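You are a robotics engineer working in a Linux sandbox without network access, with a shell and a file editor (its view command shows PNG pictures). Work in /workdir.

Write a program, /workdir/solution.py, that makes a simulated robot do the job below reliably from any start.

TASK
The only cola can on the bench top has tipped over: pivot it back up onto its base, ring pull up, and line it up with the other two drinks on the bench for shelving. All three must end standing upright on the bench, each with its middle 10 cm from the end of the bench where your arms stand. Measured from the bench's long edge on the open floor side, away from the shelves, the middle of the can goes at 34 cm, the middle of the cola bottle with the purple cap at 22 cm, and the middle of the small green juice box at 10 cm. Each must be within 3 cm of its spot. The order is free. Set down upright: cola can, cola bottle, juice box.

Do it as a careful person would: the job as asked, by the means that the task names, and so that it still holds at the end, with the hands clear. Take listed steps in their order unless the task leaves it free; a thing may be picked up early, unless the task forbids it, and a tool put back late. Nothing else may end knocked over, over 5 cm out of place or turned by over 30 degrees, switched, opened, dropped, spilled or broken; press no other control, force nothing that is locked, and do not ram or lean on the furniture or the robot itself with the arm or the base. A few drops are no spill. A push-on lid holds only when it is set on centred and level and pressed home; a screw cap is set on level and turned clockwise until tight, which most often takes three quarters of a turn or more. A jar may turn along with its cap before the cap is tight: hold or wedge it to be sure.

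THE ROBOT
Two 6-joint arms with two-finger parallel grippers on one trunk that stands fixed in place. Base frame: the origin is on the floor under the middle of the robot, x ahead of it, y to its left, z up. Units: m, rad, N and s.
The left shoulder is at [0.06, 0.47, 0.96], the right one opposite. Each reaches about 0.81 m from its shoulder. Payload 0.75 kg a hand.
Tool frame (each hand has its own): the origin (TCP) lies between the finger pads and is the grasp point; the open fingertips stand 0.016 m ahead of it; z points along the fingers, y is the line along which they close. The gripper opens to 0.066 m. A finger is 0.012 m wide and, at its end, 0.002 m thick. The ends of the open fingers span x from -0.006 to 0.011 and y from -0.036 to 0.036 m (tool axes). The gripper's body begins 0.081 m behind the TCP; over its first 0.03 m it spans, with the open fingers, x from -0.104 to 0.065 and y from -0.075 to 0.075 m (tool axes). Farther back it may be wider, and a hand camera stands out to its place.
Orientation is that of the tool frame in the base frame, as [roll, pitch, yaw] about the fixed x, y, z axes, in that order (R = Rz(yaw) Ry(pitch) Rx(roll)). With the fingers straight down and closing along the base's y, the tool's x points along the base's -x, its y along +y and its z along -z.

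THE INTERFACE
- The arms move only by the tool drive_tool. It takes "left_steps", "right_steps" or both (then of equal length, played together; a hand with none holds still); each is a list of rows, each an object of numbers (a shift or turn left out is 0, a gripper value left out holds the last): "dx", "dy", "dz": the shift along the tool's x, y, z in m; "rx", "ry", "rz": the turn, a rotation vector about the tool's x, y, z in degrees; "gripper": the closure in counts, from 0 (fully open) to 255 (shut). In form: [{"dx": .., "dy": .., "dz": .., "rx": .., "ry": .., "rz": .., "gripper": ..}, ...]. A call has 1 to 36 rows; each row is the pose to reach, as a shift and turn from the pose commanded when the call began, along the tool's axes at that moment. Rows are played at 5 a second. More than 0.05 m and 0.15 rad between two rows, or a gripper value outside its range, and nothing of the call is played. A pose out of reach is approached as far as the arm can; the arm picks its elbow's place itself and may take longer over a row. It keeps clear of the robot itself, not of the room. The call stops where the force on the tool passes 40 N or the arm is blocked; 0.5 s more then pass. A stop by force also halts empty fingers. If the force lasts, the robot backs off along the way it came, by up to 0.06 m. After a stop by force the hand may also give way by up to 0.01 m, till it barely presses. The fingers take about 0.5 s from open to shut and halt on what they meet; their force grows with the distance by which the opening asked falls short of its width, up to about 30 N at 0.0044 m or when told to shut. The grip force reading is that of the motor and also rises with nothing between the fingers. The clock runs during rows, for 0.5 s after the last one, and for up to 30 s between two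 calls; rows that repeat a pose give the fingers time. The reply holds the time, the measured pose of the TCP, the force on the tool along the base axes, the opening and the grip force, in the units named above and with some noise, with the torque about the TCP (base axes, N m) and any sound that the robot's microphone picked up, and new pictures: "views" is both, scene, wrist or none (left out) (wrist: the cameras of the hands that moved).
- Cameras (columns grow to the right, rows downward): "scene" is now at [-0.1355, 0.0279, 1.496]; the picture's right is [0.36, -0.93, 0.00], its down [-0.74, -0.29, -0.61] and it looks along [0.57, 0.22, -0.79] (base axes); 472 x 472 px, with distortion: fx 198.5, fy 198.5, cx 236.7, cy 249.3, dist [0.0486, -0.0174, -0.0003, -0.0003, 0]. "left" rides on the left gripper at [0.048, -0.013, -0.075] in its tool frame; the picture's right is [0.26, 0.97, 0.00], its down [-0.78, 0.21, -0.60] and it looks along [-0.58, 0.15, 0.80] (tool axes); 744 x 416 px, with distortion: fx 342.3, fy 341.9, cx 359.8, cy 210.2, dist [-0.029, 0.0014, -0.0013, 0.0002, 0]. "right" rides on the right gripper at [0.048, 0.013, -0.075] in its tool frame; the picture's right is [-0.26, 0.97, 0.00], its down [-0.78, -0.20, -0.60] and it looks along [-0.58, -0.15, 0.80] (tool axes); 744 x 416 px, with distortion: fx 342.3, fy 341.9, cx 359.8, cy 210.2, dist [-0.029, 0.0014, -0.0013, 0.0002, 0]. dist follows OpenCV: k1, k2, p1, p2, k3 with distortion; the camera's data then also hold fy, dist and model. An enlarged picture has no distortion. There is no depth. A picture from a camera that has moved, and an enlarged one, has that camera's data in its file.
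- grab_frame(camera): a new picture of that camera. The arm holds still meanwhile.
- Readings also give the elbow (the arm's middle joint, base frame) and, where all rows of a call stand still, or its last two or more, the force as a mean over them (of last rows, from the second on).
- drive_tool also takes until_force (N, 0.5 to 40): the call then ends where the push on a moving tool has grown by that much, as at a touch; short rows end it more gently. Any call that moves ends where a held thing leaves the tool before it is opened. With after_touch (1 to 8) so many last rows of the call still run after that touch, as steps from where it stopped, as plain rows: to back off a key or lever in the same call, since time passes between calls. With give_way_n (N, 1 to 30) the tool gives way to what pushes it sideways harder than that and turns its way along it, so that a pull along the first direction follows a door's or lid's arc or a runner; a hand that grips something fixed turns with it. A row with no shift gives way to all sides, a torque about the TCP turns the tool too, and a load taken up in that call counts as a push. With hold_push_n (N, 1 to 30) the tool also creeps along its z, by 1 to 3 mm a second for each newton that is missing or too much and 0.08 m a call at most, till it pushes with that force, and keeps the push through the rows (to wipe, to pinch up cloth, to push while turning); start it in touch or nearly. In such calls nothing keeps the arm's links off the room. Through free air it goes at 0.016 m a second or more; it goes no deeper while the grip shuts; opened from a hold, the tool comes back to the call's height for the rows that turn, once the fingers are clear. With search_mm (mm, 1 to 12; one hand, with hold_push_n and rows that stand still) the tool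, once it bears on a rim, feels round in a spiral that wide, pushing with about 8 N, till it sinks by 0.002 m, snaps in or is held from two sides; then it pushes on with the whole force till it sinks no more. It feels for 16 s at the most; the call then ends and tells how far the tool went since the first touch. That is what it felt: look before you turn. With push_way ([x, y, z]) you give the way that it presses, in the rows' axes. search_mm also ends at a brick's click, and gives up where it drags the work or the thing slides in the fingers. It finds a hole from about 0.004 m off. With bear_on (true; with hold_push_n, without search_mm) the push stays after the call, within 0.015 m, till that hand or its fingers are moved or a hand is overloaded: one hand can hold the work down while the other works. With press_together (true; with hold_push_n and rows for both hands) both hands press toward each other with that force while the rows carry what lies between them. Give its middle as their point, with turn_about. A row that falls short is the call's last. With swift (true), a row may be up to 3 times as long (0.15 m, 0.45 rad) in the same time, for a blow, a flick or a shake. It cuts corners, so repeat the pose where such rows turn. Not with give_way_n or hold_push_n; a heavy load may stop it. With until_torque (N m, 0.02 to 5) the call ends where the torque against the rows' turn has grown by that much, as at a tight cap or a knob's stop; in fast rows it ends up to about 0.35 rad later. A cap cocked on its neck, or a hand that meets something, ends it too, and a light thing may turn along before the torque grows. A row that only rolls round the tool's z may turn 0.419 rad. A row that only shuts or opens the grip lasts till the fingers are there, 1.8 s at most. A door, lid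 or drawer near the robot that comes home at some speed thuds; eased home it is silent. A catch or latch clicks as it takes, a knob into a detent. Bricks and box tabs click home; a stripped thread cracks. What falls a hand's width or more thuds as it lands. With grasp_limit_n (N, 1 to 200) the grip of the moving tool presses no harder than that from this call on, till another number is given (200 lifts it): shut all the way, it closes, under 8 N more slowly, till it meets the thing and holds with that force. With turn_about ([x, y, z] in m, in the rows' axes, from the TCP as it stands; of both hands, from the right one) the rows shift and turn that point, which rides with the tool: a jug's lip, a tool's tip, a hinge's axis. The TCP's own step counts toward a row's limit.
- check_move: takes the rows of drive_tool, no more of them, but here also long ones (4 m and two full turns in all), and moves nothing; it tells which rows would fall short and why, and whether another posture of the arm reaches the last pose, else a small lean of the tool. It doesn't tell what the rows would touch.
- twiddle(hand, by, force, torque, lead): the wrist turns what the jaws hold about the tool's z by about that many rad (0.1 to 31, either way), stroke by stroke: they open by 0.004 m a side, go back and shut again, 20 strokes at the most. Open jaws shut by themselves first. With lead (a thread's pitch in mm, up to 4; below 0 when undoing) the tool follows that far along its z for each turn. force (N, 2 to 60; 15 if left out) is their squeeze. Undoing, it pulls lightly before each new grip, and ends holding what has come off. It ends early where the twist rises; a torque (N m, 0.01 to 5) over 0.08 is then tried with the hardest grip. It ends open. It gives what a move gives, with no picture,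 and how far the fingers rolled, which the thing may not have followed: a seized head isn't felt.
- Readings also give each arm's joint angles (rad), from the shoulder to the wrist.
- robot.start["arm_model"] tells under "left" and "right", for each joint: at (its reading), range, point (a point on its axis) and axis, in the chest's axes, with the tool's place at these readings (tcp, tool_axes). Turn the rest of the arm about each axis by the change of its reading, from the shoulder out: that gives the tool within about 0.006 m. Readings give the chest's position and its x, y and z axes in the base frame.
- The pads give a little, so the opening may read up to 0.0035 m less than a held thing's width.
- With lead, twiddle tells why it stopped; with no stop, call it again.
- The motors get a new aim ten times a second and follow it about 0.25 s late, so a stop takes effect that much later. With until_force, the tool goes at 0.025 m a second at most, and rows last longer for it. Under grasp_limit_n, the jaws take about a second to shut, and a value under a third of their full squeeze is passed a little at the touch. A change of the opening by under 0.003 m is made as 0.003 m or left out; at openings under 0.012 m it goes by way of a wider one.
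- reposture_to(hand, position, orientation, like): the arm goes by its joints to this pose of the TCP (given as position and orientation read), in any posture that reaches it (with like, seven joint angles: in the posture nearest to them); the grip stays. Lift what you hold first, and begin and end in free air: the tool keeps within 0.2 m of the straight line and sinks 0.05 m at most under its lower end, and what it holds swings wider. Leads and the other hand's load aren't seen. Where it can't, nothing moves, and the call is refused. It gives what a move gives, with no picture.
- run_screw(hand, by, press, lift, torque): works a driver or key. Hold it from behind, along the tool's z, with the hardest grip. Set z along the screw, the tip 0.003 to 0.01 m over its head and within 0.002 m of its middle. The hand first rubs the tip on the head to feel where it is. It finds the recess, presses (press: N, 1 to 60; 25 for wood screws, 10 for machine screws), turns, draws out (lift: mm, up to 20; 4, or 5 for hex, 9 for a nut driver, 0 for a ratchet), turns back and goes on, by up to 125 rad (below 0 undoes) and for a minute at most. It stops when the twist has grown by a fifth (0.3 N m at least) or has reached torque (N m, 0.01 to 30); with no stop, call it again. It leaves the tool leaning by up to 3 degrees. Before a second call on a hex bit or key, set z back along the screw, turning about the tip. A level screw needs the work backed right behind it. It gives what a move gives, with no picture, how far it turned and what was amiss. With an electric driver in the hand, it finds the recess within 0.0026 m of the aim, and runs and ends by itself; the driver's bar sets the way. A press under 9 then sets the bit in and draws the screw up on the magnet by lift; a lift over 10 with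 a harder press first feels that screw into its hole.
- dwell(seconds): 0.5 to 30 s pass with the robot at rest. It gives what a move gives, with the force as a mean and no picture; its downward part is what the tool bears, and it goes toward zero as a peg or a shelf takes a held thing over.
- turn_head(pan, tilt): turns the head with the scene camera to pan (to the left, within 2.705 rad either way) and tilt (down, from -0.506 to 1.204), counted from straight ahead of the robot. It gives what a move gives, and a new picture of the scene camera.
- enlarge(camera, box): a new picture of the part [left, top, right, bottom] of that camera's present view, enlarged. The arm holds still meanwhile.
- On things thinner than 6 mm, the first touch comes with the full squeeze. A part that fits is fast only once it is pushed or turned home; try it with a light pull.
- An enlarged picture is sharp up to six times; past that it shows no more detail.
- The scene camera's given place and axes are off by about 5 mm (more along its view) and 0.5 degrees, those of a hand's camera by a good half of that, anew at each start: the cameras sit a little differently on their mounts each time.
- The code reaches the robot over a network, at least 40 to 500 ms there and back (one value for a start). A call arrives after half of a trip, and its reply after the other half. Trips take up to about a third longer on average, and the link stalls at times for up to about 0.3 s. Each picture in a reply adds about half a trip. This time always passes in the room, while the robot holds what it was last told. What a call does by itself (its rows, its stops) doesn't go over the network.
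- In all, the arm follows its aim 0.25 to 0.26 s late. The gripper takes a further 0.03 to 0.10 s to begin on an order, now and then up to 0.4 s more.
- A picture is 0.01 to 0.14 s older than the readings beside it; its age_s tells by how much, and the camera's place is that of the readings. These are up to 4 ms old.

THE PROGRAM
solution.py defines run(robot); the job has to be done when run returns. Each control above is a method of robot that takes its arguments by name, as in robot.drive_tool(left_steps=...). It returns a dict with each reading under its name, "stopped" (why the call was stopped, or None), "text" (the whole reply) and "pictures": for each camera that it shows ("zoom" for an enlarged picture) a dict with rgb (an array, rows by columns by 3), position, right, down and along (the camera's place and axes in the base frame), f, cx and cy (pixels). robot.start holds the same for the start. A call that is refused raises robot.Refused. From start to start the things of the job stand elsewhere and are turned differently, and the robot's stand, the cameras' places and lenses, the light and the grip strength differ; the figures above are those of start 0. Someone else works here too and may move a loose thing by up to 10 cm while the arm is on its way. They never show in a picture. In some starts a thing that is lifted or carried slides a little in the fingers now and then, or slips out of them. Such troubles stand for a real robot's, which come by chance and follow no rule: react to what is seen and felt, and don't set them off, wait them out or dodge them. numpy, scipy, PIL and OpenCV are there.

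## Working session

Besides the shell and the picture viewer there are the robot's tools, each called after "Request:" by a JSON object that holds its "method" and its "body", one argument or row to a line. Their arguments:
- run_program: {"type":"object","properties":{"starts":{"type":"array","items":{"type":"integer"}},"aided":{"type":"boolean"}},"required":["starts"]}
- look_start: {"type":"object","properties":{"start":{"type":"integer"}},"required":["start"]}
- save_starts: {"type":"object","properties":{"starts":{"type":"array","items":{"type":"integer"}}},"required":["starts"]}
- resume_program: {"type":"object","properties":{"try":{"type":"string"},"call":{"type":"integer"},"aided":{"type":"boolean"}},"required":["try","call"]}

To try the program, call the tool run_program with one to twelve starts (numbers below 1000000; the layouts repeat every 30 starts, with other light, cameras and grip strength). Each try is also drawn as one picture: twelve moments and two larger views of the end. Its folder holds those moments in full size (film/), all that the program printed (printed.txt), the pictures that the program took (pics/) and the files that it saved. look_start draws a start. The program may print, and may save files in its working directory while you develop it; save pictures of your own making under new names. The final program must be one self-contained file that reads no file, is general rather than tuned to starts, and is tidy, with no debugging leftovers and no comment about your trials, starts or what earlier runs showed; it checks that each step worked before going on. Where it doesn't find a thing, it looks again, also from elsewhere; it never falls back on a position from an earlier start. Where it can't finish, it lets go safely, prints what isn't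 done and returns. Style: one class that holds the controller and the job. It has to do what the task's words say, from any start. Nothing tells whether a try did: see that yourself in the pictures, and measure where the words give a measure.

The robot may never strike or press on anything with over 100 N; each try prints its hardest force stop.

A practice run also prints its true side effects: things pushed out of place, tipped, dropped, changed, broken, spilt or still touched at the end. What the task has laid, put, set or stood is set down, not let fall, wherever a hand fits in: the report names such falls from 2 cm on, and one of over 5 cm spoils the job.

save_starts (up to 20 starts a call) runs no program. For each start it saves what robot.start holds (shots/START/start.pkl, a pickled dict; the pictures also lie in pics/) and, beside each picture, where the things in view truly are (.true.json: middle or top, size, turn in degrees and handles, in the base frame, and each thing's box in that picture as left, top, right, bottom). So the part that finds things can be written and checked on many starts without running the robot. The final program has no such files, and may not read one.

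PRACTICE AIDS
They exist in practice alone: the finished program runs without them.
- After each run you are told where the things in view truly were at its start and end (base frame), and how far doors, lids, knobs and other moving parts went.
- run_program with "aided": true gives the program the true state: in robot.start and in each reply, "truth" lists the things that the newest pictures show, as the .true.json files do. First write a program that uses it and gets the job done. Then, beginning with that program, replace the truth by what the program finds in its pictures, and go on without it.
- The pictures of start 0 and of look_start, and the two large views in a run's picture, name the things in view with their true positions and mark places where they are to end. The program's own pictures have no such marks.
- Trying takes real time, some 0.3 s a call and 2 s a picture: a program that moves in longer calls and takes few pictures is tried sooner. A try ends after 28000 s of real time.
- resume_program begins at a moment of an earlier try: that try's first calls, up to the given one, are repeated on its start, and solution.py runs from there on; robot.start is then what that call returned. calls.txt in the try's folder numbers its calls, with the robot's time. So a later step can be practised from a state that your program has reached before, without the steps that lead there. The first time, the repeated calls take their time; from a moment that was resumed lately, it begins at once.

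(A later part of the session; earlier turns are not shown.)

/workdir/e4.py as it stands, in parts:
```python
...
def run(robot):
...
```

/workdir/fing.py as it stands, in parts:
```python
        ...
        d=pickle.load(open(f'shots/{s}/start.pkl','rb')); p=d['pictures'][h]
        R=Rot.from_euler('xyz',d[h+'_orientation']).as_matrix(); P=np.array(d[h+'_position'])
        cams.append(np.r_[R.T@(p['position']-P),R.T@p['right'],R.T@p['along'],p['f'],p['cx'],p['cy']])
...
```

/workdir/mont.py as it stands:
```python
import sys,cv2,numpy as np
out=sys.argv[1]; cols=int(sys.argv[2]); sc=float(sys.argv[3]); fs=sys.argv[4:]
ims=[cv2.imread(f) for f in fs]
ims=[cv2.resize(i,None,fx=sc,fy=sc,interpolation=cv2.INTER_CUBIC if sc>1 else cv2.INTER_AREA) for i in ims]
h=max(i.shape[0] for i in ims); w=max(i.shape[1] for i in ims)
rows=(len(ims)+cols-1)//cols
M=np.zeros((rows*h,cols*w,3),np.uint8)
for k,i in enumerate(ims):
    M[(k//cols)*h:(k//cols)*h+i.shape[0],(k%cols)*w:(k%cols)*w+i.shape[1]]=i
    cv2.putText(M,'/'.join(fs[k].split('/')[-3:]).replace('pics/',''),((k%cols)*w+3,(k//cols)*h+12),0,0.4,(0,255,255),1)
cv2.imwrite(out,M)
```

View /workdir/v/a.png

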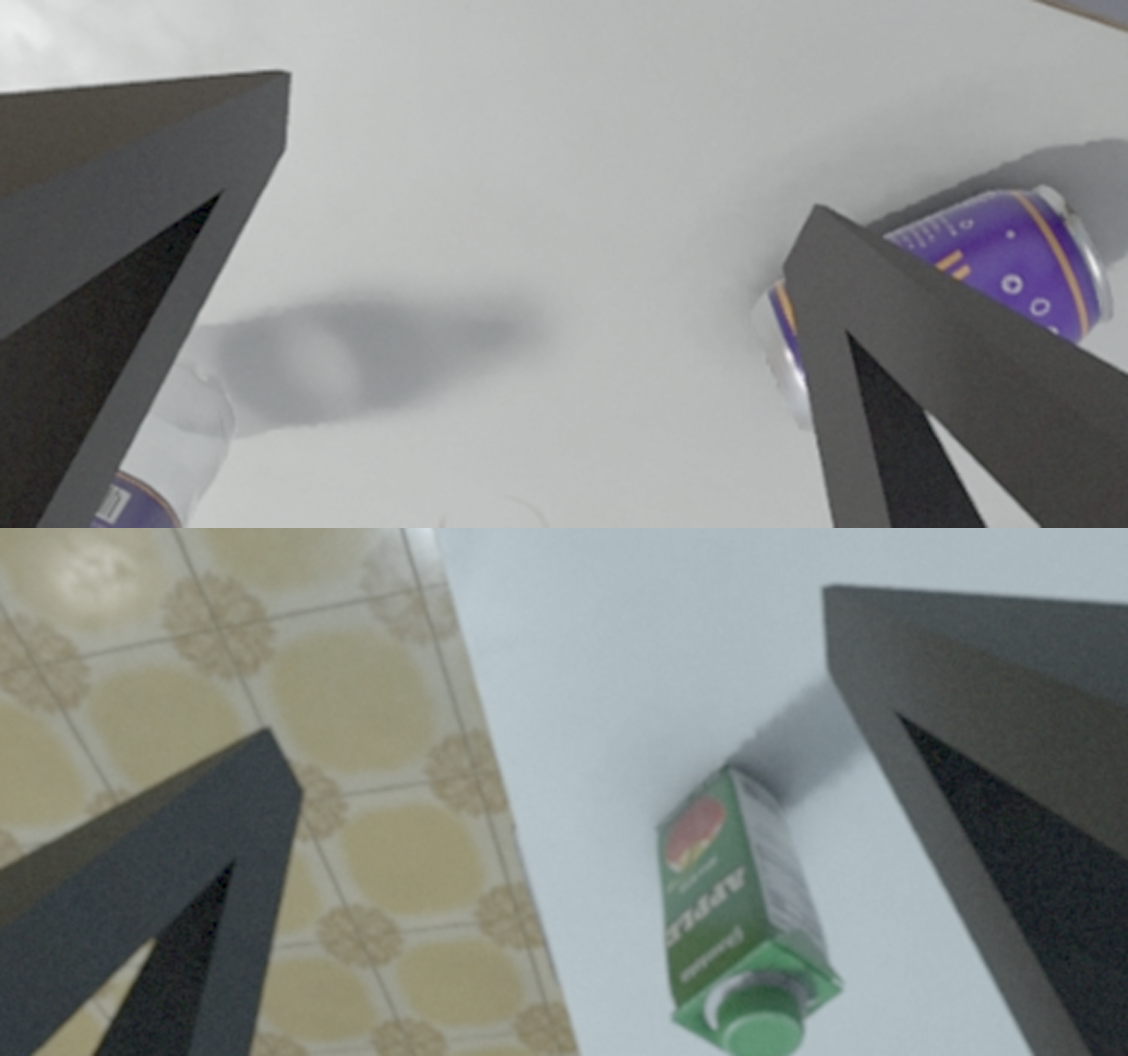

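```bash
cd /workdir; cat > p_head.py <<'E'
"""Pivot the tipped cola can upright and line it up with the bottle and the juice box.

The scene camera finds the bench's corner and the drinks. Each grasp is steered by the
hand's camera. Both fit a small painted model of the drink to the edges in the picture.
"""
from types import SimpleNamespace

import cv2
import numpy as np
from scipy.spatial.transform import Rotation

CAN, BOTTLE, BOX = "cola can", "cola bottle", "juice box"
UP = np.array([0.0, 0.0, 1.0])

BENCH_Z = 0.80
BENCH_WIDTH = 0.72
WORK_DEPTH = 0.65

# Paints, and how each one shows in the feature pictures: purple, orange, green, dark.
CLEAR, PURPLE, ORANGE, GREEN, PALE, BLACK = range(6)
LOOKS = np.array([[0, 0, 0, 0], [1, 0, 0, 1], [0, 1, 0, 0.4],
                  [0, 0, 1, 1], [0, 0, 0, 0.3], [0, 0, 0, 1.5]])

# Round shapes as rows of height, radius and the paint from there to the next row.
CAN_PROFILE = [(0, 0, PALE), (0, 0.025, PALE), (0.0095, 0.033, PURPLE), (0.012, 0.033, ORANGE),
               (0.0155, 0.033, PURPLE), (0.0985, 0.033, ORANGE), (0.102, 0.0325, PURPLE),
               (0.110, 0.027, PALE), (0.115, 0.027, PALE), (0.115, 0, PALE)]
BOTTLE_PROFILE = [(0.085, 0.032, PURPLE), (0.140, 0.032, CLEAR), (0.140, 0, CLEAR),
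                  (0.209, 0, CLEAR), (0.209, 0.0155, PURPLE), (0.229, 0.0155, PURPLE),
                  (0.229, 0, PURPLE)]
SPOUT_PROFILE = [(0.105, 0.017, PALE), (0.109, 0.0135, GREEN), (0.121, 0.0135, GREEN),
                 (0.121, 0, GREEN)]
# The carton as rows of height, half length, half width and the paint of its narrow sides.
CARTON_PROFILE = [(0, 0, 0, GREEN), (0, 0.024, 0.019, PALE), (0.093, 0.024, 0.019, GREEN),
                  (0.104, 0.025, 0.019, GREEN), (0.104, 0, 0, GREEN)]
# An open finger as rows of z, least x, greatest x and thickness (tool axes).
FINGER_PROFILE = [(-0.02, -0.014, 0.019, 0.016), (0.016, -0.003, 0.006, 0.002)]
HALF_OPENING = 0.033


def turn(vector):
    return cv2.Rodrigues(np.asarray(vector, float))[0]


def turn_vector(matrix):
    return Rotation.from_matrix(matrix).as_rotvec()


def unit(vector):
    return vector / max(np.linalg.norm(vector), 1e-9)


def round_mesh(profile, sides=32):
    """A mesh is a stack of rings of corners, with a paint for each face between them."""
    angles = np.linspace(0, 2 * np.pi, sides, endpoint=False)
    rings = [np.c_[r * np.cos(angles), r * np.sin(angles), np.full(sides, z)] for z, r, _ in profile]
    return np.array(rings), np.array([[row[2]] * sides for row in profile[:-1]])


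def rectangle(x0, x1, y0, y1, z):
    return [(x1, y0, z), (x1, y1, z), (x0, y1, z), (x0, y0, z)]


def carton_mesh():
    rings = [rectangle(-a, a, -b, b, z) for z, a, b, _ in CARTON_PROFILE]
    return np.array(rings), np.array([[row[3], GREEN] * 2 for row in CARTON_PROFILE[:-1]])


def finger_mesh(side):
    rings = [rectangle(x0, x1, *sorted((side * HALF_OPENING, side * (HALF_OPENING + thick))), z)
             for z, x0, x1, thick in FINGER_PROFILE]
    rings.append([np.mean(rings[-1], axis=0)] * 4)
    return np.array(rings), np.full((len(rings) - 1, 4), BLACK)


FINGERS = [finger_mesh(-1), finger_mesh(1)]
DRINKS = {
    CAN: SimpleNamespace(meshes=[round_mesh(CAN_PROFILE)], paint=PURPLE, height=0.115,
                         radius=0.033, grip_height=0.111),
    BOTTLE: SimpleNamespace(meshes=[round_mesh(BOTTLE_PROFILE)], paint=PURPLE, height=0.229,
                            radius=0.033, grip_height=0.218),
    BOX: SimpleNamespace(meshes=[carton_mesh(), round_mesh(SPOUT_PROFILE)], paint=GREEN,
                         height=0.121, radius=0.031, grip_height=0.080),
}


E
cat > p_vision.py <<'E'
    # ---------------------------------------------------------------- pictures

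    @staticmethod
    def project(view, points):
        offset = np.asarray(points) - view["position"]
        depth = np.maximum(offset @ view["along"], 1e-3)
        x, y = offset @ view["right"] / depth, offset @ view["down"] / depth
        k1, k2, p1, p2, k3 = view.get("dist", np.zeros(5))
        r2 = np.minimum(x * x + y * y, 3.0)
        gain = 1 + r2 * (k1 + r2 * (k2 + r2 * k3))
        u = x * gain + 2 * p1 * x * y + p2 * (r2 + 2 * x * x)
        v = y * gain + p1 * (r2 + 2 * y * y) + 2 * p2 * x * y
        return np.stack([view["cx"] + view["f"] * u, view["cy"] + view.get("fy", view["f"]) * v], -1)

    @staticmethod
    def ray(view, pixel):
        """The line of sight through a pixel, scaled to unit depth (for lenses of low distortion)."""
        return (view["along"] + view["right"] * (pixel[0] - view["cx"]) / view["f"]
                + view["down"] * (pixel[1] - view["cy"]) / view.get("fy", view["f"]))

    def at_height(self, view, pixel, height):
        ray = self.ray(view, pixel)
        return view["position"] + ray * (height - view["position"][2]) / min(ray[2], -1e-3)

    @staticmethod
    def develop(picture):
        """Adds white-balanced feature pictures and masks of the drinks' colours."""
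        image = cv2.GaussianBlur(picture["rgb"].astype(np.float32), (0, 0), 0.9)
        some = image[::4, ::4].reshape(-1, 3)
        low, high = some.min(1), some.max(1)
        neutral = some[(low > 0.7 * high) & (low >= np.percentile(low, 60))]
        grey = np.maximum(np.median(neutral if len(neutral) else some, axis=0), 1)
        red, green, blue = np.moveaxis(image / grey, 2, 0)
        level = (red + green + blue) / 3 + 0.15
        features = np.dstack([
            np.clip(2.2 * (blue - green - 0.5 * np.abs(red - green - 0.25 * (blue - green))) / level, 0, 1),
            np.clip(2.2 * (red - blue) / level, 0, 1),
            np.clip(4.0 * (green - np.maximum(red, blue)) / level, 0, 1),
            -np.sqrt(np.minimum(red, green))]).astype(np.float32)
        masks = {PURPLE: features[..., 0] > 0.42, GREEN: features[..., 2] > 0.35}
        return dict(picture, features=features, masks=masks, blue=blue)

    def facing(self, view, mesh, place, axes):
        """Pixels of a mesh's corners, and its faces' paints with those turned away cleared."""
        rings, paints = mesh
        pixels = self.project(view, place + rings @ axes.T)
        beside = np.roll(pixels, -1, 1)
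        a, b = beside[1:] - pixels[:-1], pixels[1:] - beside[:-1]
        return pixels, np.where(a[..., 0] * b[..., 1] < a[..., 1] * b[..., 0], paints, CLEAR)

    def render(self, view, meshes, place, axes):
        canvas = np.zeros(view["rgb"].shape[:2], np.uint8)
        for mesh in meshes:
            pixels, shown = self.facing(view, mesh, place, axes)
            pixels = np.round(np.clip(pixels, -5e3, 5e3) * 16).astype(np.int32)
            beside = np.roll(pixels, -1, 1)
            quads = np.stack([pixels[:-1], beside[:-1], beside[1:], pixels[1:]], 2)
            for quad, paint in zip(quads[shown != CLEAR], shown[shown != CLEAR]):
                cv2.fillConvexPoly(canvas, quad, int(paint), shift=4)
        return canvas

    def edges(self, view, meshes, place, axes):
        """Points along the model's visible paint borders, their normals and the expected contrast."""
        lines = []
        for mesh in meshes:
            rings, shown = mesh[0], self.facing(view, mesh, place, axes)[1]
            padded = np.pad(shown, ((1, 1), (0, 0)))
            for start, end, left, right in ((rings, np.roll(rings, -1, 1), padded[1:], padded[:-1]),
                                            (rings[:-1], rings[1:], np.roll(shown, 1, 1), shown)):
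                lines.append(np.concatenate([start, end, LOOKS[left] - LOOKS[right]], 2)[left != right])
        start, end, contrast = np.split(np.concatenate(lines), [3, 6], 1)
        along = self.project(view, place + end @ axes.T) - self.project(view, place + start @ axes.T)
        length = np.linalg.norm(along, axis=1) + 1e-6
        total = np.cumsum(length)
        marks = np.arange(1.0, total[-1], max(2.0, total[-1] / 500))
        line = np.searchsorted(total, marks)
        points = end[line] + (start - end)[line] * ((total[line] - marks) / length[line])[:, None]
        normals = (along[:, ::-1] * [1, -1] / length[:, None])[line]
        pixels = np.round(self.project(view, place + points @ axes.T)).astype(int)
        keep = ((pixels > 3) & (pixels < np.array(view["rgb"].shape[1::-1]) - 4)).all(1)
        if "hidden" in view:
            keep[keep] = ~view["hidden"][pixels[keep, 1], pixels[keep, 0]]
        return points[keep], normals[keep], contrast[line][keep]

    def fit_edges(self, view, meshes, place, axes, anchor, spread, widths):
        """Shifts a model and turns it about its anchor till its borders lie on the picture's edges.

        spread is the doubt in the six figures of the given pose, widths are the search widths
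        in pixels, one for each round. Returns the pose and the share of the borders seen.
        """
        centre, change, support = place + axes @ anchor, np.zeros(6), 0.0
        stiffness = np.diag(1 / np.square(spread))

        def posed(six):
            turned = turn(six[3:]) @ axes
            return centre + six[:3] - turned @ anchor, turned

        def pixels_of(six, points):
            origin, turned = posed(six)
            return self.project(view, origin + points @ turned.T)

        for width in widths:
            points, normals, contrast = self.edges(view, meshes, *posed(change))
            if len(points) < 12:
                return place, axes, 0.0
            pixels = pixels_of(change, points)
            steps = np.arange(-np.ceil(2.5 * width) - 0.5, np.ceil(2.5 * width) + 1)
            grid = (pixels[:, None] + normals[:, None] * steps[:, None]).astype(np.float32)
            across = cv2.remap(view["features"], grid, None, cv2.INTER_LINEAR,
                               borderMode=cv2.BORDER_REPLICATE)
            rise = np.maximum(np.einsum("nsc,nc->ns", np.diff(across, axis=1), contrast), 0)
            offsets = steps[1:] - 0.5
            pull = rise ** 2 * np.exp(-0.5 * (offsets / width) ** 2) + 1e-12
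            strength = pull.sum(1)
            miss = pull @ offsets / strength
            seen = strength / (strength + 0.01) / (1 + (miss / width) ** 2)
            slopes = np.stack([((pixels_of(change + nudge, points) - pixels) * normals).sum(1)
                               for nudge in 1e-5 * np.eye(6)], 1) / 1e-5
            weighted = slopes.T * seen / (2 * width) ** 2
            change += np.linalg.solve(weighted @ slopes + stiffness, weighted @ miss - stiffness @ change)
            support = np.average(seen, weights=np.square(contrast).sum(1))
        return *posed(change), support

    def match_colour(self, view, name, place, axes, reach):
        """Slides the drink's coloured patch over the picture.

        Returns the best shift in pixels, its score and the share of the patch that has the colour.
        """
        drink = DRINKS[name]
        patch = (self.render(view, drink.meshes, place, axes) == drink.paint).astype(np.uint8)
        x, y, width, height = cv2.boundingRect(patch)
        if width == 0:
            return np.zeros(2), 0.0, 0.0
        gain = view["masks"][drink.paint].astype(np.float32) - 0.3
        if "hidden" in view:
            gain[view["hidden"]] = 0
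        window = np.pad(gain, reach)[y:y + height + 2 * reach, x:x + width + 2 * reach]
        scores = cv2.matchTemplate(window, patch[y:y + height, x:x + width].astype(np.float32), cv2.TM_CCORR)
        _, score, _, where = cv2.minMaxLoc(scores)
        return np.array(where, float) - reach, score, score / patch.sum() + 0.3

    # ---------------------------------------------------------------- finding things

    @staticmethod
    def resting_poses(name):
        """Axes, and the height of the base's middle, for the ways a drink can rest on the bench."""
        headings = [turn(UP * angle) for angle in np.radians(np.arange(0, 360, 15))]
        tipped = turn([0, np.pi / 2, 0])
        if name != BOX:
            return [(np.eye(3), 0.0)] + [(h @ tipped, DRINKS[name].radius) for h in headings]
        _, half_length, half_width, _ = CARTON_PROFILE[1]
        return ([(h, 0.0) for h in headings[:12]] + [(h @ tipped, half_length) for h in headings]
                + [(h @ tipped @ turn(UP * np.pi / 2), half_width) for h in headings])

    @staticmethod
    def thing(name, place, axes, **more):
        drink = DRINKS[name]
        return SimpleNamespace(name=name, place=place, axes=axes, upright=axes[2, 2] > 0.7,
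                               middle=place + axes[:, 2] * drink.height / 2,
                               grip=place + axes[:, 2] * drink.grip_height, **more)

    def guesses(self, view, name, pixel):
        """The resting poses that could make the coloured patch round a pixel, best first."""
        drink = DRINKS[name]
        anchor = UP * drink.height / 2
        found = []
        for axes, height in self.resting_poses(name):
            level = BENCH_Z + height + (axes @ anchor)[2]
            middle = self.at_height(view, pixel, level)
            reach = int(0.5 * drink.height * view["f"] / np.linalg.norm(middle - view["position"])) + 1
            shift, score, cover = self.match_colour(view, name, middle - axes @ anchor, axes, reach)
            place = self.at_height(view, pixel + shift, level) - axes @ anchor
            found.append(self.thing(name, place, axes, score=score, cover=cover))
        return sorted(found, key=lambda guess: -guess.score)

    def fit_resting(self, view, guess):
        """Refines a resting pose in a picture of the scene camera."""
        drink = DRINKS[guess.name]
        scale = view["f"] / np.linalg.norm(guess.middle - view["position"])
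        widths = np.maximum(scale * np.geomspace(0.004, 0.0008, 10), 1.2)
        place, axes, support = self.fit_edges(view, drink.meshes, guess.place, guess.axes,
                                              UP * drink.height / 2, [0.02, 0.02, 0.002, 1e-3, 1e-3, 0.3], widths)
        _, score, cover = self.match_colour(view, guess.name, place, axes, 0)
        return self.thing(guess.name, place, axes, score=score * support, cover=cover, support=support)

    def fit_near(self, view, thing, reach):
        """Finds a drink in a hand's picture, within reach (m) of where it is expected."""
        drink = DRINKS[thing.name]
        depth = max((thing.grip - view["position"]) @ view["along"], 0.05)
        shift, _, _ = self.match_colour(view, thing.name, thing.place, thing.axes, int(reach * view["f"] / depth))
        moved = (view["right"] * shift[0] + view["down"] * shift[1]) * depth / view["f"]
        widths = np.maximum(view["f"] / depth * np.geomspace(0.004, 0.0004, 16), 1.5)
        fits = [self.fit_edges(view, drink.meshes, thing.place + offset, thing.axes, UP * drink.grip_height,
                               [0.01, 0.01, 0.01, 0.05, 0.05, 0.12], widths)
                for offset in (moved, 0 * moved, moved + 0.008 * view["along"], moved - 0.008 * view["along"])]
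        place, axes, support = max(fits, key=lambda fit: fit[2])
        _, _, cover = self.match_colour(view, thing.name, place, axes, 0)
        return self.thing(thing.name, place, axes, cover=cover, support=support)

    def fit_fingers(self, view, position, axes):
        """How far the open fingers lie from where the camera's data put them, in tool axes."""
        tips = self.project(view, [position + axes @ mesh[0][-1, 0] for mesh in FINGERS])
        hidden = np.ones(view["rgb"].shape[:2], np.uint8)
        for u, v in tips:
            cv2.circle(hidden, (int(u), int(v)), int(0.25 * view["f"]), 0, -1)
        place, _, support = self.fit_edges(dict(view, hidden=hidden > 0), FINGERS, position, axes, np.zeros(3),
                                           [0.01] * 3 + [1e-4] * 3, np.geomspace(14, 1.5, 12))
        return axes.T @ (place - position), support

E
cat > vt.py <<'E'
import pickle,glob,sys,time,json
import numpy as np,cv2
np.set_printoptions(precision=2,suppress=True,linewidth=200)
exec(open('p_head.py').read()+'class V:\n'+open('p_vision.py').read())
v=V()
def pose(r,h): return np.array(r[h+'_position']),Rotation.from_euler('xyz',r[h+'_orientation']).as_matrix()
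def draw(view,meshes,place,axes,sc=1,box=None,gain=1.5):
    im=np.clip(view['rgb'][:,:,::-1]*gain,0,255).astype(np.uint8)
    P=v.edges(view,meshes,place,axes)[0]; q=v.project(view,place+P@axes.T)
    if box is not None:
        c=(q.min(0)+q.max(0))/2 if len(q) else np.array([236,200]); s=(q.max(0)-q.min(0)).max()*1.15+10 if len(q) else 400
        sc=box/s; M=np.array([[sc,0,box/2-sc*c[0]],[0,sc,box/2-sc*c[1]]]); im=cv2.warpAffine(im,M,(box,box),flags=cv2.INTER_CUBIC); q=q*sc+M[:,2]
    for a in q: cv2.circle(im,(int(a[0]*16),int(a[1]*16)),12,(0,0,255),-1,cv2.LINE_AA,4)
    return im
def sheet(ims,cols,out='v/a.png'):
    h=max(i.shape[0] for i in ims); w=max(i.shape[1] for i in ims)
    M=np.zeros((-(-len(ims)//cols)*h,cols*w,3),np.uint8)
    for k,i in enumerate(ims): M[k//cols*h:k//cols*h+i.shape[0],k%cols*w:k%cols*w+i.shape[1]]=i
    cv2.imwrite(out,M)
def truth(rep):
    t=rep.get('truth',[])
    if isinstance(t,dict): t=t['things']
    return {a['name']:a for a in t}
def true_thing(T,n):
    t=T[n]; ax=turn(UP*np.radians(t['yaw']))
    if t['tilt']>45: ax=turn(UP*np.radians(t['yaw']+90))@turn([0,np.pi/2,0])
    return v.thing(n,np.array(t['centre'])-ax[:,2]*t['size'][2]/2,ax)
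E
cat > t1.py <<'E'
exec(open('vt.py').read())
from scipy.optimize import minimize
D=[]
for s in range(40):
    d=pickle.load(open(f'shots/{s}/start.pkl','rb'))
    for h in('left','right'): D.append((v.develop(d['pictures'][h]),*pose(d,h)))
def ev(D): return np.array([np.r_[(lambda a:np.r_[a[0]*1000,a[1]])(v.fit_fingers(*x))] for x in D])
def setp(x):
    global FINGERS,FINGER_PROFILE
    x=x/1000; FINGER_PROFILE=[(-0.02,x[0],x[1],x[2]),(0.016,x[3],0.006,x[4])]; FINGERS=[finger_mesh(-1),finger_mesh(1)]
def f(x): setp(x); return -ev(D[:16])[:,3].mean()
x0=np.array([-14,19,16,-3,2.]);r=minimize(f,x0,method='Nelder-Mead',options=dict(initial_simplex=np.vstack([x0,x0+np.diag([3,3,4,1,.5])]),maxfev=150)); print(r.x,r.fun); setp(r.x)
A=ev(D); print(A[0::2].mean(0),A[0::2].std(0),A[1::2].mean(0),A[1::2].std(0),np.sort(A[:,3])[:10],np.abs(A).max(0))
sheet([draw(D[i][0],FINGERS,D[i][1]+D[i][2]@A[i,:3]/1000,D[i][2]) for i in np.argsort(A[:,3])[[0,40]]],2)
E
time python3 t1.py
```

```text
[-11.34  12.11  20.74  -3.69   2.23] -0.6260741233272943
[ 1.72 -1.24  0.28  0.62] [2.7  1.96 3.73 0.09] [ 3.71 -0.53 -1.11  0.61] [2.18 1.92 2.94 0.07] [0.29 0.34 0.48 0.49 0.5  0.51 0.52 0.52 0.53 0.55] [ 8.96  5.97 10.39  0.79]
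real	0m36.159s
user	0m35.283s
sys	0m0.792s
```

View /workdir/v/a.png

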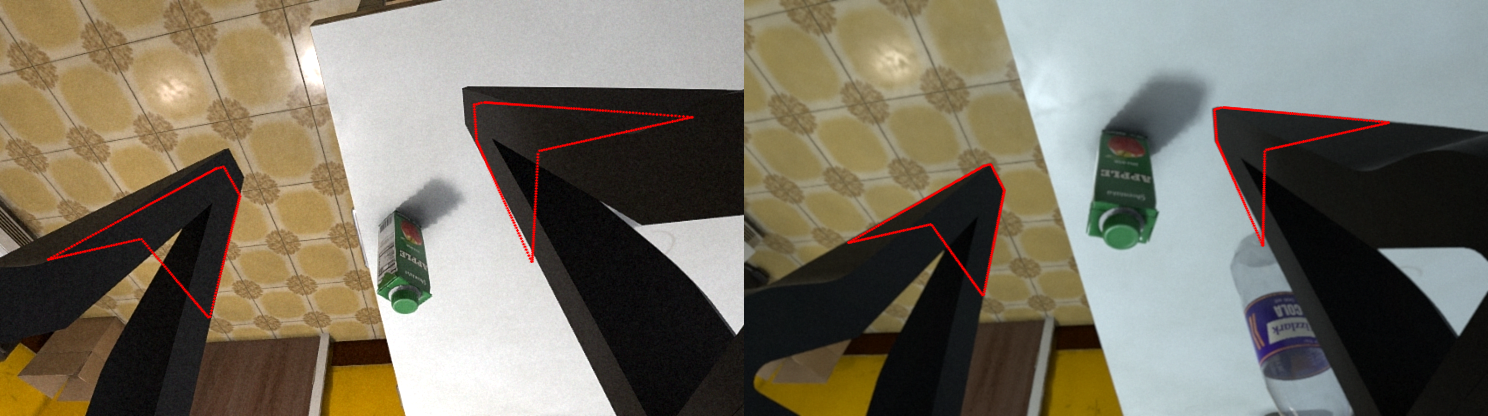

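```bash
cd /workdir; python3 - <<'E'
s=open('p_vision.py').read()
a=s.index("        place, _, support = self.fit_edges(dict(view, hidden=hidden > 0)"); b=s.index("        return axes.T @ (place - position), support")
s=s[:a]+'''        fits = [self.fit_edges(dict(view, hidden=hidden > 0), FINGERS, position + axes[:, 0] * offset, axes,
                               np.zeros(3), [0.01] * 3 + [1e-4] * 3, np.geomspace(14, 1.5, 12))
                for offset in (-0.005, 0.0, 0.005)]
        place, _, support = max(fits, key=lambda fit: fit[2])
'''+s[b:]
s=s.replace("int(0.25 * view","int(0.22 * view")
open('p_vision.py','w').write(s)
s=open('t1.py').read()
s=s.replace("(-0.02,x[0],x[1],x[2]),(0.016,x[3],0.006,x[4])","(-0.05,x[0],x[1],x[2]),(0.015,x[3],0.0085,x[4])").replace("[-14,19,16,-3,2.]","[-15,19.5,35,-1.2,2.2]")
open('t1.py','w').write(s)
E
python3 t1.py
cat > t2.py <<'E'
exec(open('vt.py').read())
ims=[]
for s in (7,12,21):
    log=pickle.load(open(f'runs/007_start{s}/log.pkl','rb'));T={}
    for t,r in log:T.update(truth(r))
    for k,n in((6,CAN),(7,BOTTLE),(8,BOX)):
        view=v.develop(log[k][1]['pictures']['zoom']); th=true_thing(T,n)
        t0=time.time();g=v.guesses(view,n,v.project(view,th.middle)); t1=time.time()
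        f=max((v.fit_resting(view,x) for x in g[:6]),key=lambda f:f.score)
        print(s,n,(f.middle-th.middle)*1000,np.degrees(turn_vector(f.axes@th.axes.T)),round(f.cover,2),round(f.support,2),round(t1-t0,2),round(time.time()-t1,2))
        ims.append(draw(view,DRINKS[n].meshes,f.place,f.axes,box=440))
    for k,n,c in((15,BOTTLE,'left'),):
        view=v.develop(log[k][1]['pictures'][c]); th=true_thing(T,n); f=v.fit_near(view,th,0.03)
        print(s,n,(f.grip-th.grip)*1000,np.degrees(turn_vector(f.axes@th.axes.T)),round(f.cover,2),round(f.support,2))
        ims.append(draw(view,DRINKS[n].meshes,f.place,f.axes,box=440))
sheet(ims,4)
E
python3 t2.py
```

```text
[-15.29  20.5   33.01  -1.18   1.07] -0.8388493686331113
[-0.53 -1.2   1.34  0.83] [2.65 1.96 3.6  0.07] [ 1.4  -0.54  0.36  0.84] [2.26 1.92 2.54 0.02] [0.57 0.68 0.68 0.68 0.7  0.73 0.79 0.8  0.8  0.8 ] [8.05 5.98 8.14 0.9 ]
7 cola can [-7.05  2.7  -1.21] [-0.   -0.    1.28] 0.76 0.49 0.04 0.09
7 cola bottle [-6.92  0.72 -1.24] [ 0.01 -0.01 60.64] 0.56 0.76 0.03 0.06
7 juice box [-4.44  4.92 -0.  ] [   0.01    0.   -175.35] 0.68 0.48 0.15 0.1
7 cola bottle [ -1.04 -11.68  -2.03] [ 4.03 -2.32 -0.09] 0.97 0.8
12 cola can [ 6.37 13.45 -0.27] [ -0.     0.   179.98] 0.76 0.47 0.05 0.09
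12 cola bottle [11.32  1.65  3.21] [ 0.01  0.01 62.59] 0.55 0.53 0.04 0.06
12 juice box [14.79 -4.93 -1.38] [-0.    0.01 -0.53] 0.71 0.46 0.11 0.1
12 cola bottle [ 0.04 -3.16 -6.53] [ 2.47 -0.9   0.16] 0.97 0.85
21 cola can [-15.8    3.75   1.41] [-0.   -0.   -2.44] 0.76 0.48 0.04 0.09
21 cola bottle [-11.83   7.09  -2.29] [   0.     -0.01 -118.4 ] 0.81 0.76 0.04 0.07
21 juice box [-8.74  6.12 -1.1 ] [  -0.     -0.02 -170.53] 0.78 0.49 0.15 0.1
21 cola bottle [-4.37 -0.07  9.27] [ 0.75 -1.06 -1.35] 0.96 0.84
```

View /workdir/v/a.png

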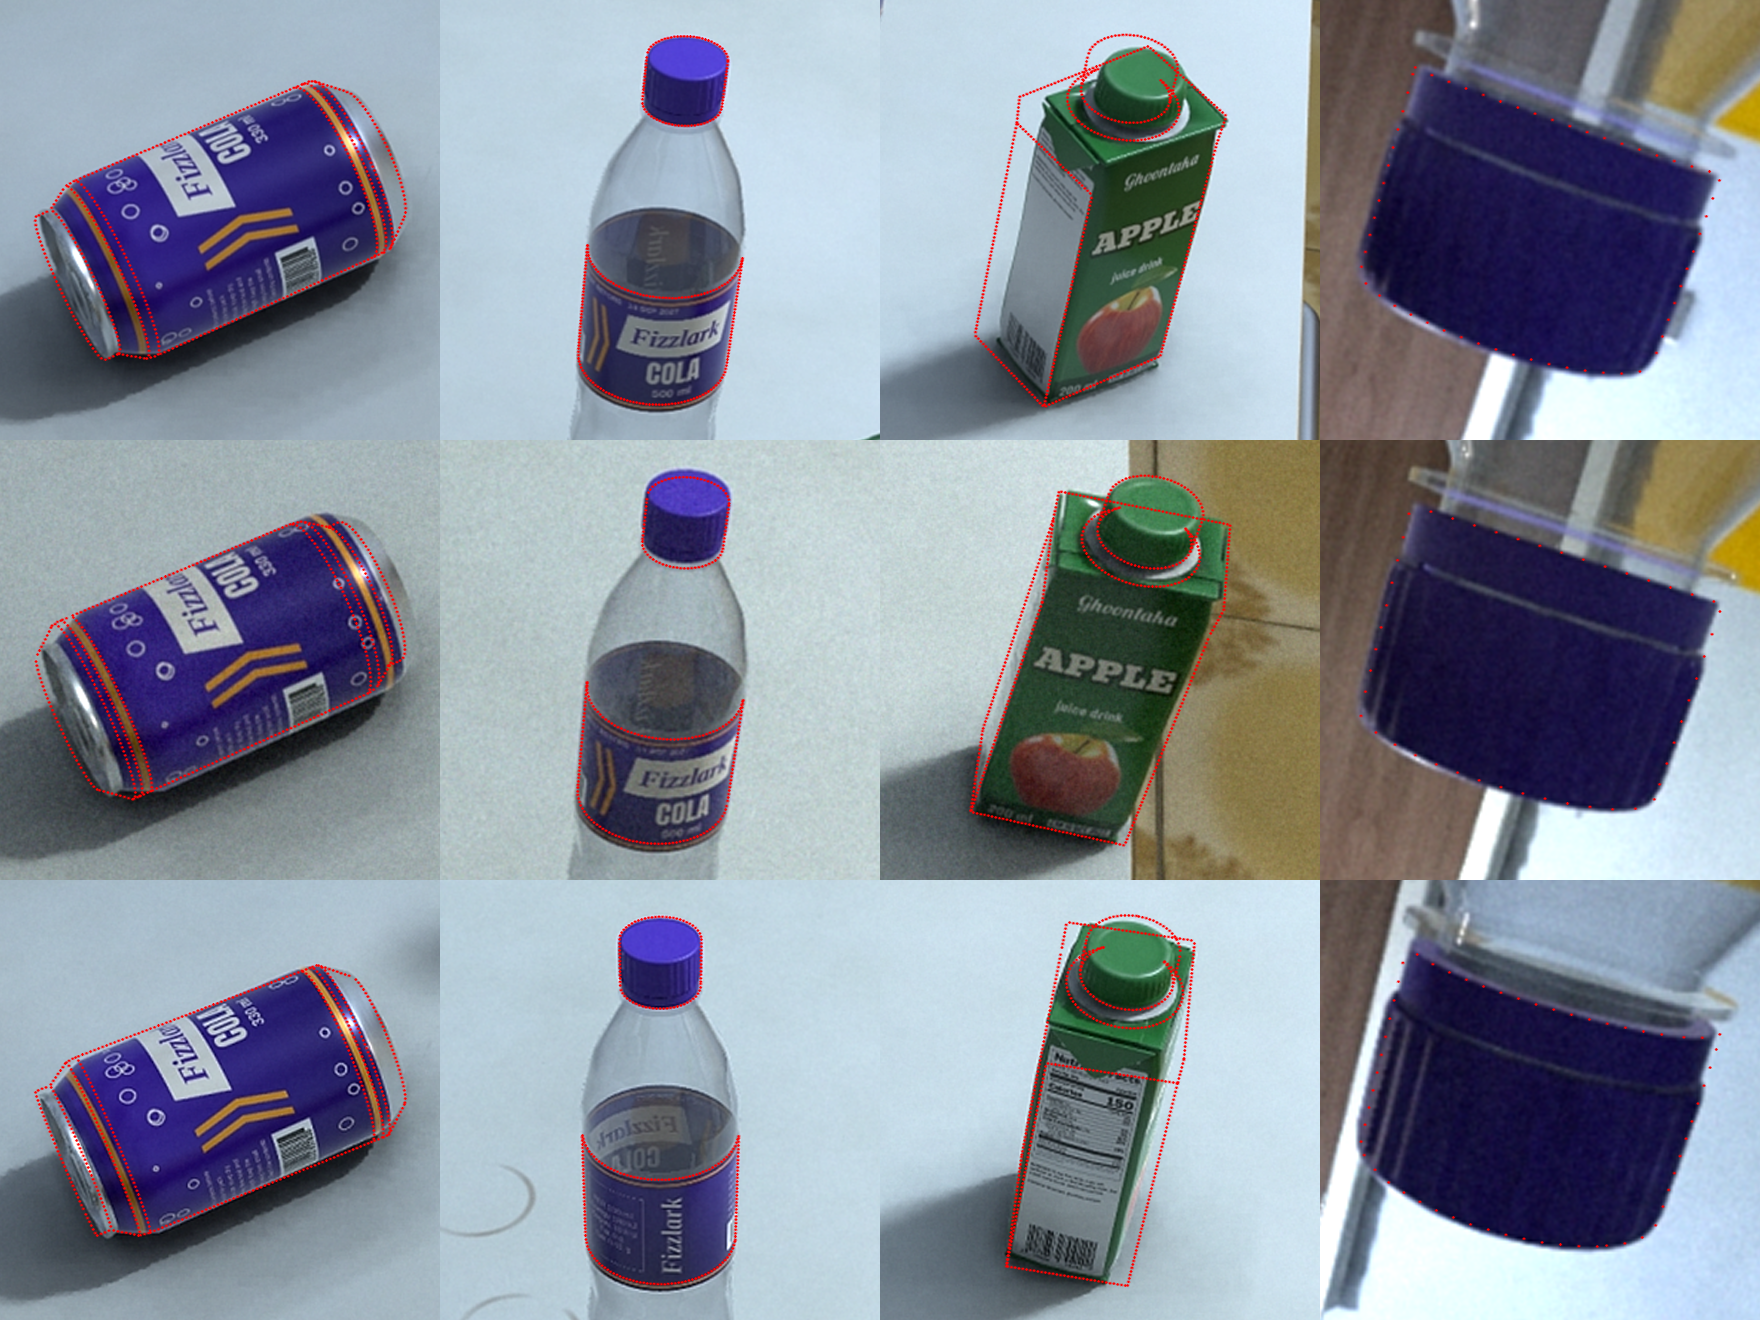

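```bash
cd /workdir; sed -i 's/^FINGER_PROFILE = .*/FINGER_PROFILE = [(-0.05, -0.015, 0.0205, 0.033), (0.015, -0.001, 0.0087, 0.0015)]/' p_head.py
cat > t3.py <<'E'
exec(open('vt.py').read())
which=sys.argv[1]
D=[]
n={'can':CAN,'box':BOX,'bottle':BOTTLE}[which]
for s in (7,3,8,12,21):
    log=pickle.load(open(f'runs/007_start{s}/log.pkl','rb'));T={}
    for t,r in log:T.update(truth(r))
    view=v.develop(log[{CAN:6,BOTTLE:7,BOX:8}[n]][1]['pictures']['zoom']); th=true_thing(T,n)
    sh=v.match_colour(view,n,th.place,th.axes,60)[0]
    th2=v.thing(n,th.place+v.at_height(view,v.project(view,th.middle)+sh,th.middle[2])-th.middle,th.axes)
    D.append((view,th2,0))
    if n==BOX: D+=[(v.develop(log[k][1]['pictures']['right']),th,1) for k in(21,23)]
    if n==BOTTLE: D+=[(v.develop(log[k][1]['pictures']['left']),th,1) for k in(11,15)]
if n==CAN:
    log=pickle.load(open(f'runs/004_start0/log.pkl','rb'));th=true_thing(truth(log[0][1]),n)
    D+=[(v.develop(log[k][1]['pictures']['left']),th,1) for k in(6,8,10)]
    for s in (4,10,22,36):
        d=pickle.load(open(f'shots/{s}/start.pkl','rb')); T={t['name']:t for t in json.load(open(f'shots/{s}/pics/000_left.true.json'))['things']}
        D.append((v.develop(d['pictures']['left']),true_thing(T,n),1))
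def setp(x):
    x=x/1000
    if n==CAN: DRINKS[n].meshes=[round_mesh([(0,0,PALE),(0,x[0],PALE),(x[1],x[9],PURPLE),(x[2],.033,ORANGE),(x[3],.033,PURPLE),(x[4],.033,ORANGE),(x[5],.033,PURPLE),(x[10],x[11],PURPLE),(x[6],x[7],PALE),(.115,x[8],PALE),(.115,0,PALE)])]
    if n==BOX:
        CARTON_PROFILE[:]=[(0,0,0,GREEN),(0,x[0],x[1],PALE),(x[2],x[0],x[1],GREEN),(x[3],x[4],x[5],GREEN),(x[3],0,0,GREEN)]
        DRINKS[n].meshes=[carton_mesh(),round_mesh([(x[6],x[7],PALE),(x[8],x[9],GREEN),(.121,x[10],GREEN),(.121,0,GREEN)])]
    if n==BOTTLE: DRINKS[n].meshes=[round_mesh([(x[0],x[2],PURPLE),(x[1],x[2],CLEAR),(x[1],0,CLEAR),(x[3],0,CLEAR),(x[3],x[4],PURPLE),(.214,x[5],PURPLE),(.229,x[6],PURPLE),(.229,0,PURPLE)])]
x=np.array({CAN:[24,10,12,15,99.5,102.5,111,27,27,32.5,105,31.5],BOX:[22,17,96,105,24,18,107,16,110,13.3,12.8],BOTTLE:[85,140,31.5,209,15,15.5,15.3]}[n],float)
def full(): return [v.fit_near(w,t,0.03) if k else v.fit_resting(w,t) for w,t,k in D]
def score(x,F):
    setp(x); return np.mean([v.fit_edges(w,DRINKS[n].meshes,f.place,f.axes,UP*.08,[.01,.01,.01,.05,.05,.1] if k else [.01,.01,1e-4,1e-3,1e-3,.1],[2.5,1.5,1.2,1.2])[2] for (w,t,k),f in zip(D,F)])
for st in (1,1,.6,.6,.3,.3):
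    setp(x);F=full();b=score(x,F)
    for i in range(len(x)):
        for sg in(1,-1):
            y=x.copy();y[i]+=sg*st;c=score(y,F)
            if c>b+1e-4: x,b=y,c;break
print(x,b)
setp(x);F=full()
for (w,t,k),f in zip(D,F): print(k,(f.grip-t.grip)*1000,np.degrees(turn_vector(f.axes@t.axes.T)),round(f.cover,2),round(f.support,2))
sheet([draw(D[i][0],DRINKS[n].meshes,F[i].place,F[i].axes,box=330) for i in ({CAN:[0,3,5,7,9],BOX:[0,9,12,1,14],BOTTLE:[0,1,2]}[n])],5,f'v/{which}.png')
E
(python3 t3.py can > c.txt; python3 t3.py bottle | head -1 >> c.txt) & python3 t3.py box; wait; cat c.txt; python3 mont.py v/a.png 1 1 v/can.png v/box.png
```

```text
[ 22.6  15.   97.9 107.   23.   17.  109.2  12.8 111.   13.3  12.8] 0.704403546141655
0 [-3.94 -1.05 -0.29] [0.02 0.   0.79] 0.72 0.7
1 [ 4.52 -8.48  0.72] [ 3.71  1.21 -5.35] 0.84 0.77
1 [ 3.25 -7.67  1.09] [ 3.46  1.49 -5.8 ] 0.83 0.73
0 [-3.56 -1.93 -0.37] [ 0.01  0.   -0.01] 0.72 0.72
1 [-0.04 -0.58  4.99] [ 3.68 -0.01 -2.53] 0.8 0.83
1 [-2.26  0.01  4.44] [ 3.59  0.27 -2.31] 0.82 0.79
0 [-4.66 -1.87  0.81] [-0.02  0.   -0.2 ] 0.74 0.7
1 [-3.77 10.91 -2.83] [-3.89 -4.78  4.51] 0.82 0.8
1 [-5.39 11.33 -3.33] [-4.32 -4.48  4.97] 0.82 0.73
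0 [-1.23  0.1  -0.36] [-0.   -0.02 -1.73] 0.73 0.65
1 [-2.55  2.43 -7.69] [-0.56 -1.53  2.55] 0.85 0.74
1 [-2.74 -0.74 -6.7 ] [-1.14 -0.9   2.13] 0.8 0.68
0 [-2.73 -2.85  0.29] [-0.01  0.    0.29] 0.89 0.69
1 [-8.95  6.6  -3.26] [-1.84 -3.88  2.3 ] 0.83 0.74
1 [-8.77  4.91 -2.14] [-2.23 -3.58  2.1 ] 0.83 0.69
[ 22.7   7.8  11.1  14.4 100.5 103.5 109.   28.7  28.3  31.9 105.4  31.5] 0.7321248562328911
0 [ 0.74  1.27 -1.53] [0.  0.  0.1] 0.78 0.75
0 [ 2.56  2.31 -3.72] [ 0.    0.   -0.37] 0.78 0.75
0 [ 0.53  0.92 -2.08] [0.   0.   0.07] 0.78 0.75
0 [-5.63 -1.64  6.93] [-0.01 -0.01 -1.57] 0.78 0.57
0 [ 2.95  2.81 -3.91] [0.   0.   0.46] 0.79 0.74
1 [ 4.56  4.48 -9.12] [-1.52 -1.34  0.04] 0.72 0.81
1 [ 4.1   2.39 -7.9 ] [-1.75 -0.6  -0.18] 0.72 0.77
1 [ 7.16 -2.76 -9.26] [-1.05 -1.74 -0.37] 0.68 0.57
1 [ 6.89  9.01 -4.19] [ 0.36 -0.08 -1.34] 0.74 0.82
1 [ -3.76 -12.91  -5.27] [-1.4  -3.3  -1.17] 0.75 0.81
1 [ -5.93 -13.41  -7.93] [-2.38 -2.26  1.32] 0.7 0.82
1 [14.31 18.32  2.69] [-1.36  0.11 -2.51] 0.71 0.81
[ 85.  140.   31.5 208.7  14.6  15.5  15.6] 0.8365687085607387
```

View /workdir/v/a.png

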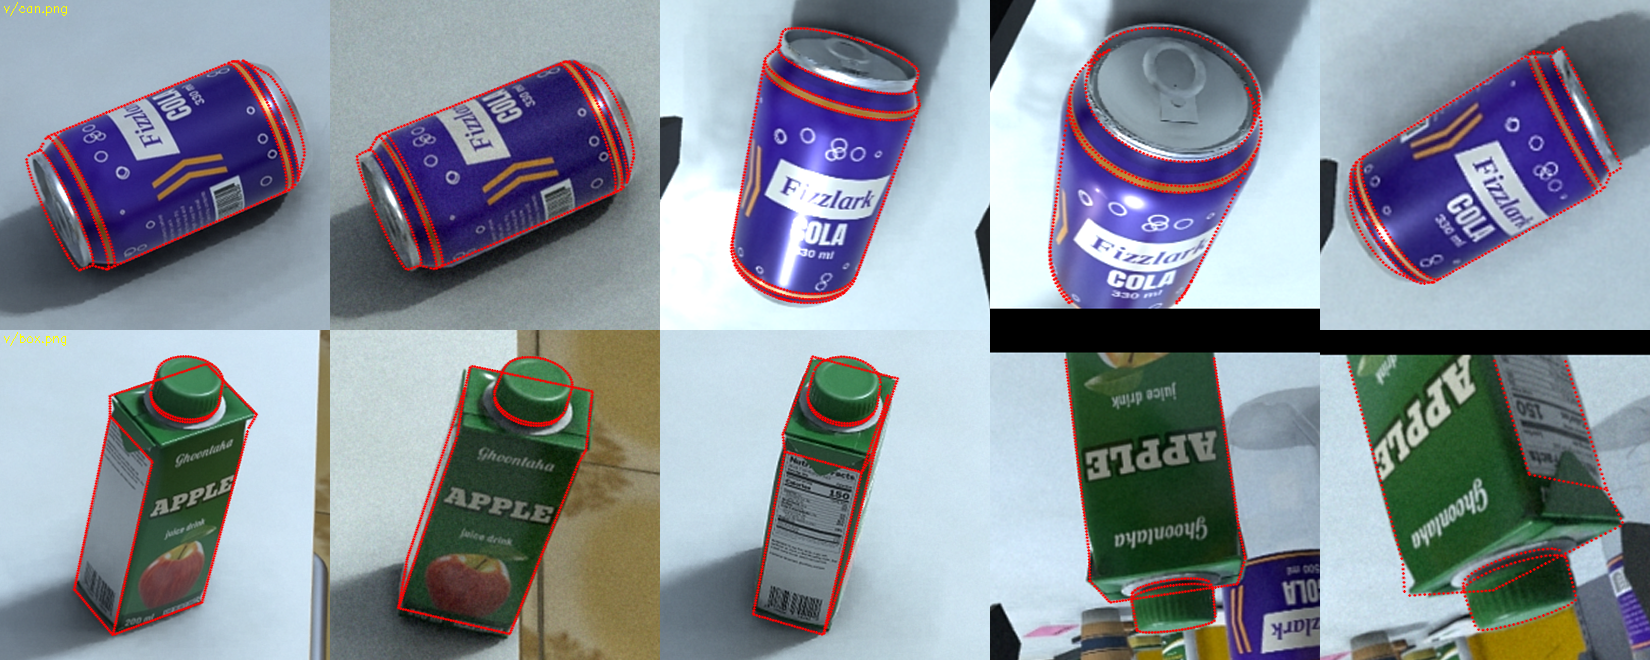

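```bash
cd /workdir; python3 - <<'E'
s=open('p_head.py').read()
a=s.index('CAN_PROFILE ='); b=s.index('# An open finger')
s=s[:a]+'''CAN_PROFILE = [(0, 0, PALE), (0, 0.025, PALE), (0.0095, 0.0325, PURPLE), (0.0125, 0.033, ORANGE),
               (0.0155, 0.033, PURPLE), (0.1000, 0.033, ORANGE), (0.1030, 0.033, PURPLE),
               (0.1095, 0.027, PALE), (0.115, 0.027, PALE), (0.115, 0, PALE)]
BOTTLE_PROFILE = [(0.085, 0.0315, PURPLE), (0.140, 0.0315, CLEAR), (0.140, 0, CLEAR),
                  (0.2087, 0, CLEAR), (0.2087, 0.0146, PURPLE), (0.214, 0.0155, PURPLE),
                  (0.229, 0.0155, PURPLE), (0.229, 0, PURPLE)]
SPOUT_PROFILE = [(0.110, 0.0133, GREEN), (0.121, 0.0128, GREEN), (0.121, 0, GREEN)]
# The carton as rows of height, half length, half width and the paint of its narrow sides.
CARTON_PROFILE = [(0, 0, 0, GREEN), (0, 0.0226, 0.015, PALE), (0.098, 0.0226, 0.015, GREEN),
                  (0.1065, 0.023, 0.017, GREEN), (0.1065, 0, 0, GREEN)]
'''+s[b:]
open('p_head.py','w').write(s)
E
cat > t4.py <<'E'
exec(open('vt.py').read())
ims=[]
for run in('004_start0','005_start0'):
  log=pickle.load(open(f'runs/{run}/log.pkl','rb'))
  off,sup=v.fit_fingers(v.develop(log[0][1]['pictures']['left']),*pose(log[0][1],'left')); print(off*1000,sup)
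  for k,(tag,r) in enumerate(log):
    if 'left' in r.get('pictures',{}):
        P,R=pose(r,'left'); w=v.develop(r['pictures']['left']); w['position']=w['position']-R@off
        t=truth(r)[CAN]; ax=turn(UP*np.radians(135))@turn([0,np.radians(t['tilt'])*(-1 if k==31 else 1),0]); th=v.thing(CAN,np.array(t['centre'])-ax[:,2]*.0575,ax)
        f=v.fit_near(w,th,0.015)
        print(k,tag,t['tilt'],r['left_opening'],'err',(f.grip-th.grip)*1000,'top in tool',R.T@(f.place+f.axes[:,2]*.115-P)*1000,np.degrees(turn_vector(f.axes@th.axes.T)),round(f.cover,2),round(f.support,2))
        if run[2]=='5' and k in(6,20,23,25,29) or run[2]=='4' and k in(8,10): ims.append(draw(w,DRINKS[CAN].meshes,f.place,f.axes,box=400))
sheet(ims,4)
E
python3 t4.py
```

```text
[-1.68  0.34  1.77] 0.8657831547694301
0 start 90 0.0659 err [2.61 8.61 5.42] top in tool [-24.79 168.79 253.11] [-0.98  0.12  0.44] 0.73 0.75
6 go 90 0.0659 err [  5.2    3.99 -11.34] top in tool [  0.92   7.47 133.11] [-3.28 -3.19 -0.24] 0.72 0.75
7 go 90 0.0659 err [  4.78   3.51 -10.93] top in tool [ -1.07   5.71 131.63] [-3.41 -3.   -0.19] 0.72 0.74
8 go 90 0.0659 err [  5.38   1.4  -10.69] top in tool [-4.16  4.98 85.45] [-3.6  -2.2  -0.46] 0.72 0.69
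10 go 90 0.0659 err [ 5.95 -2.1  -8.08] top in tool [-51.86   2.82  36.96] [-1.21 -2.07 -0.26] 0.65 0.48
[-1.68  0.34  1.77] 0.8657831547694301
0 start 90 0.0659 err [2.61 8.61 5.42] top in tool [-24.79 168.79 253.11] [-0.98  0.12  0.44] 0.73 0.75
6 grip 90 0.054 err [ 4.89 -2.11 -6.48] top in tool [-7.42  0.99 15.01] [-1.99 -1.43 -0.91] 0.66 0.48
11 grip 90 0.0556 err [ 5.73 -2.77 -7.93] top in tool [-4.71  1.14 15.82] [-1.96 -1.99 -1.06] 0.68 0.46
16 grip 90 0.0559 err [ 5.41 -3.17 -8.13] top in tool [-1.85  1.4  16.63] [-1.04 -1.   -1.34] 0.71 0.43
20 grip 90 0.0556 err [ 5.44 -2.18 -8.08] top in tool [-2.45  1.28 16.48] [-0.91 -1.09 -1.51] 0.7 0.43
21 go 81 0.0556 err [ 3.56 -2.11 -6.35] top in tool [-0.66  0.84 14.71] [-1.07 -0.57  0.36] 0.65 0.4
23 go 57 0.0559 err [ 3.23 -1.89 -5.78] top in tool [-2.48 -1.63 13.06] [ 7.08  5.85 11.78] 0.47 0.31
25 go 33 0.0556 err [ 4.85 -1.69 -5.37] top in tool [-5.04 -0.01 13.66] [4.02 0.86 8.41] 0.04 0.34
27 go 19 0.0556 err [ 5.39  0.44 -7.09] top in tool [-3.74  2.12 14.85] [-4.39 -4.64  2.15] 0.19 0.45
29 go 4 0.0556 err [ 5.73  0.82 -7.88] top in tool [-4.1   2.04 16.01] [ -8.18 -10.29   0.48] 0.51 0.44
31 go 10 0.0559 err [ 5.71 -0.71 -7.78] top in tool [-6.46  2.35 16.11] [-4.11 -1.69  1.6 ] 0.59 0.31
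35 go 0 0.0657 err [  4.     2.72 -11.41] top in tool [18.27  6.48 60.32] [-2.78 -2.14  1.1 ] 0.1 0.57
```

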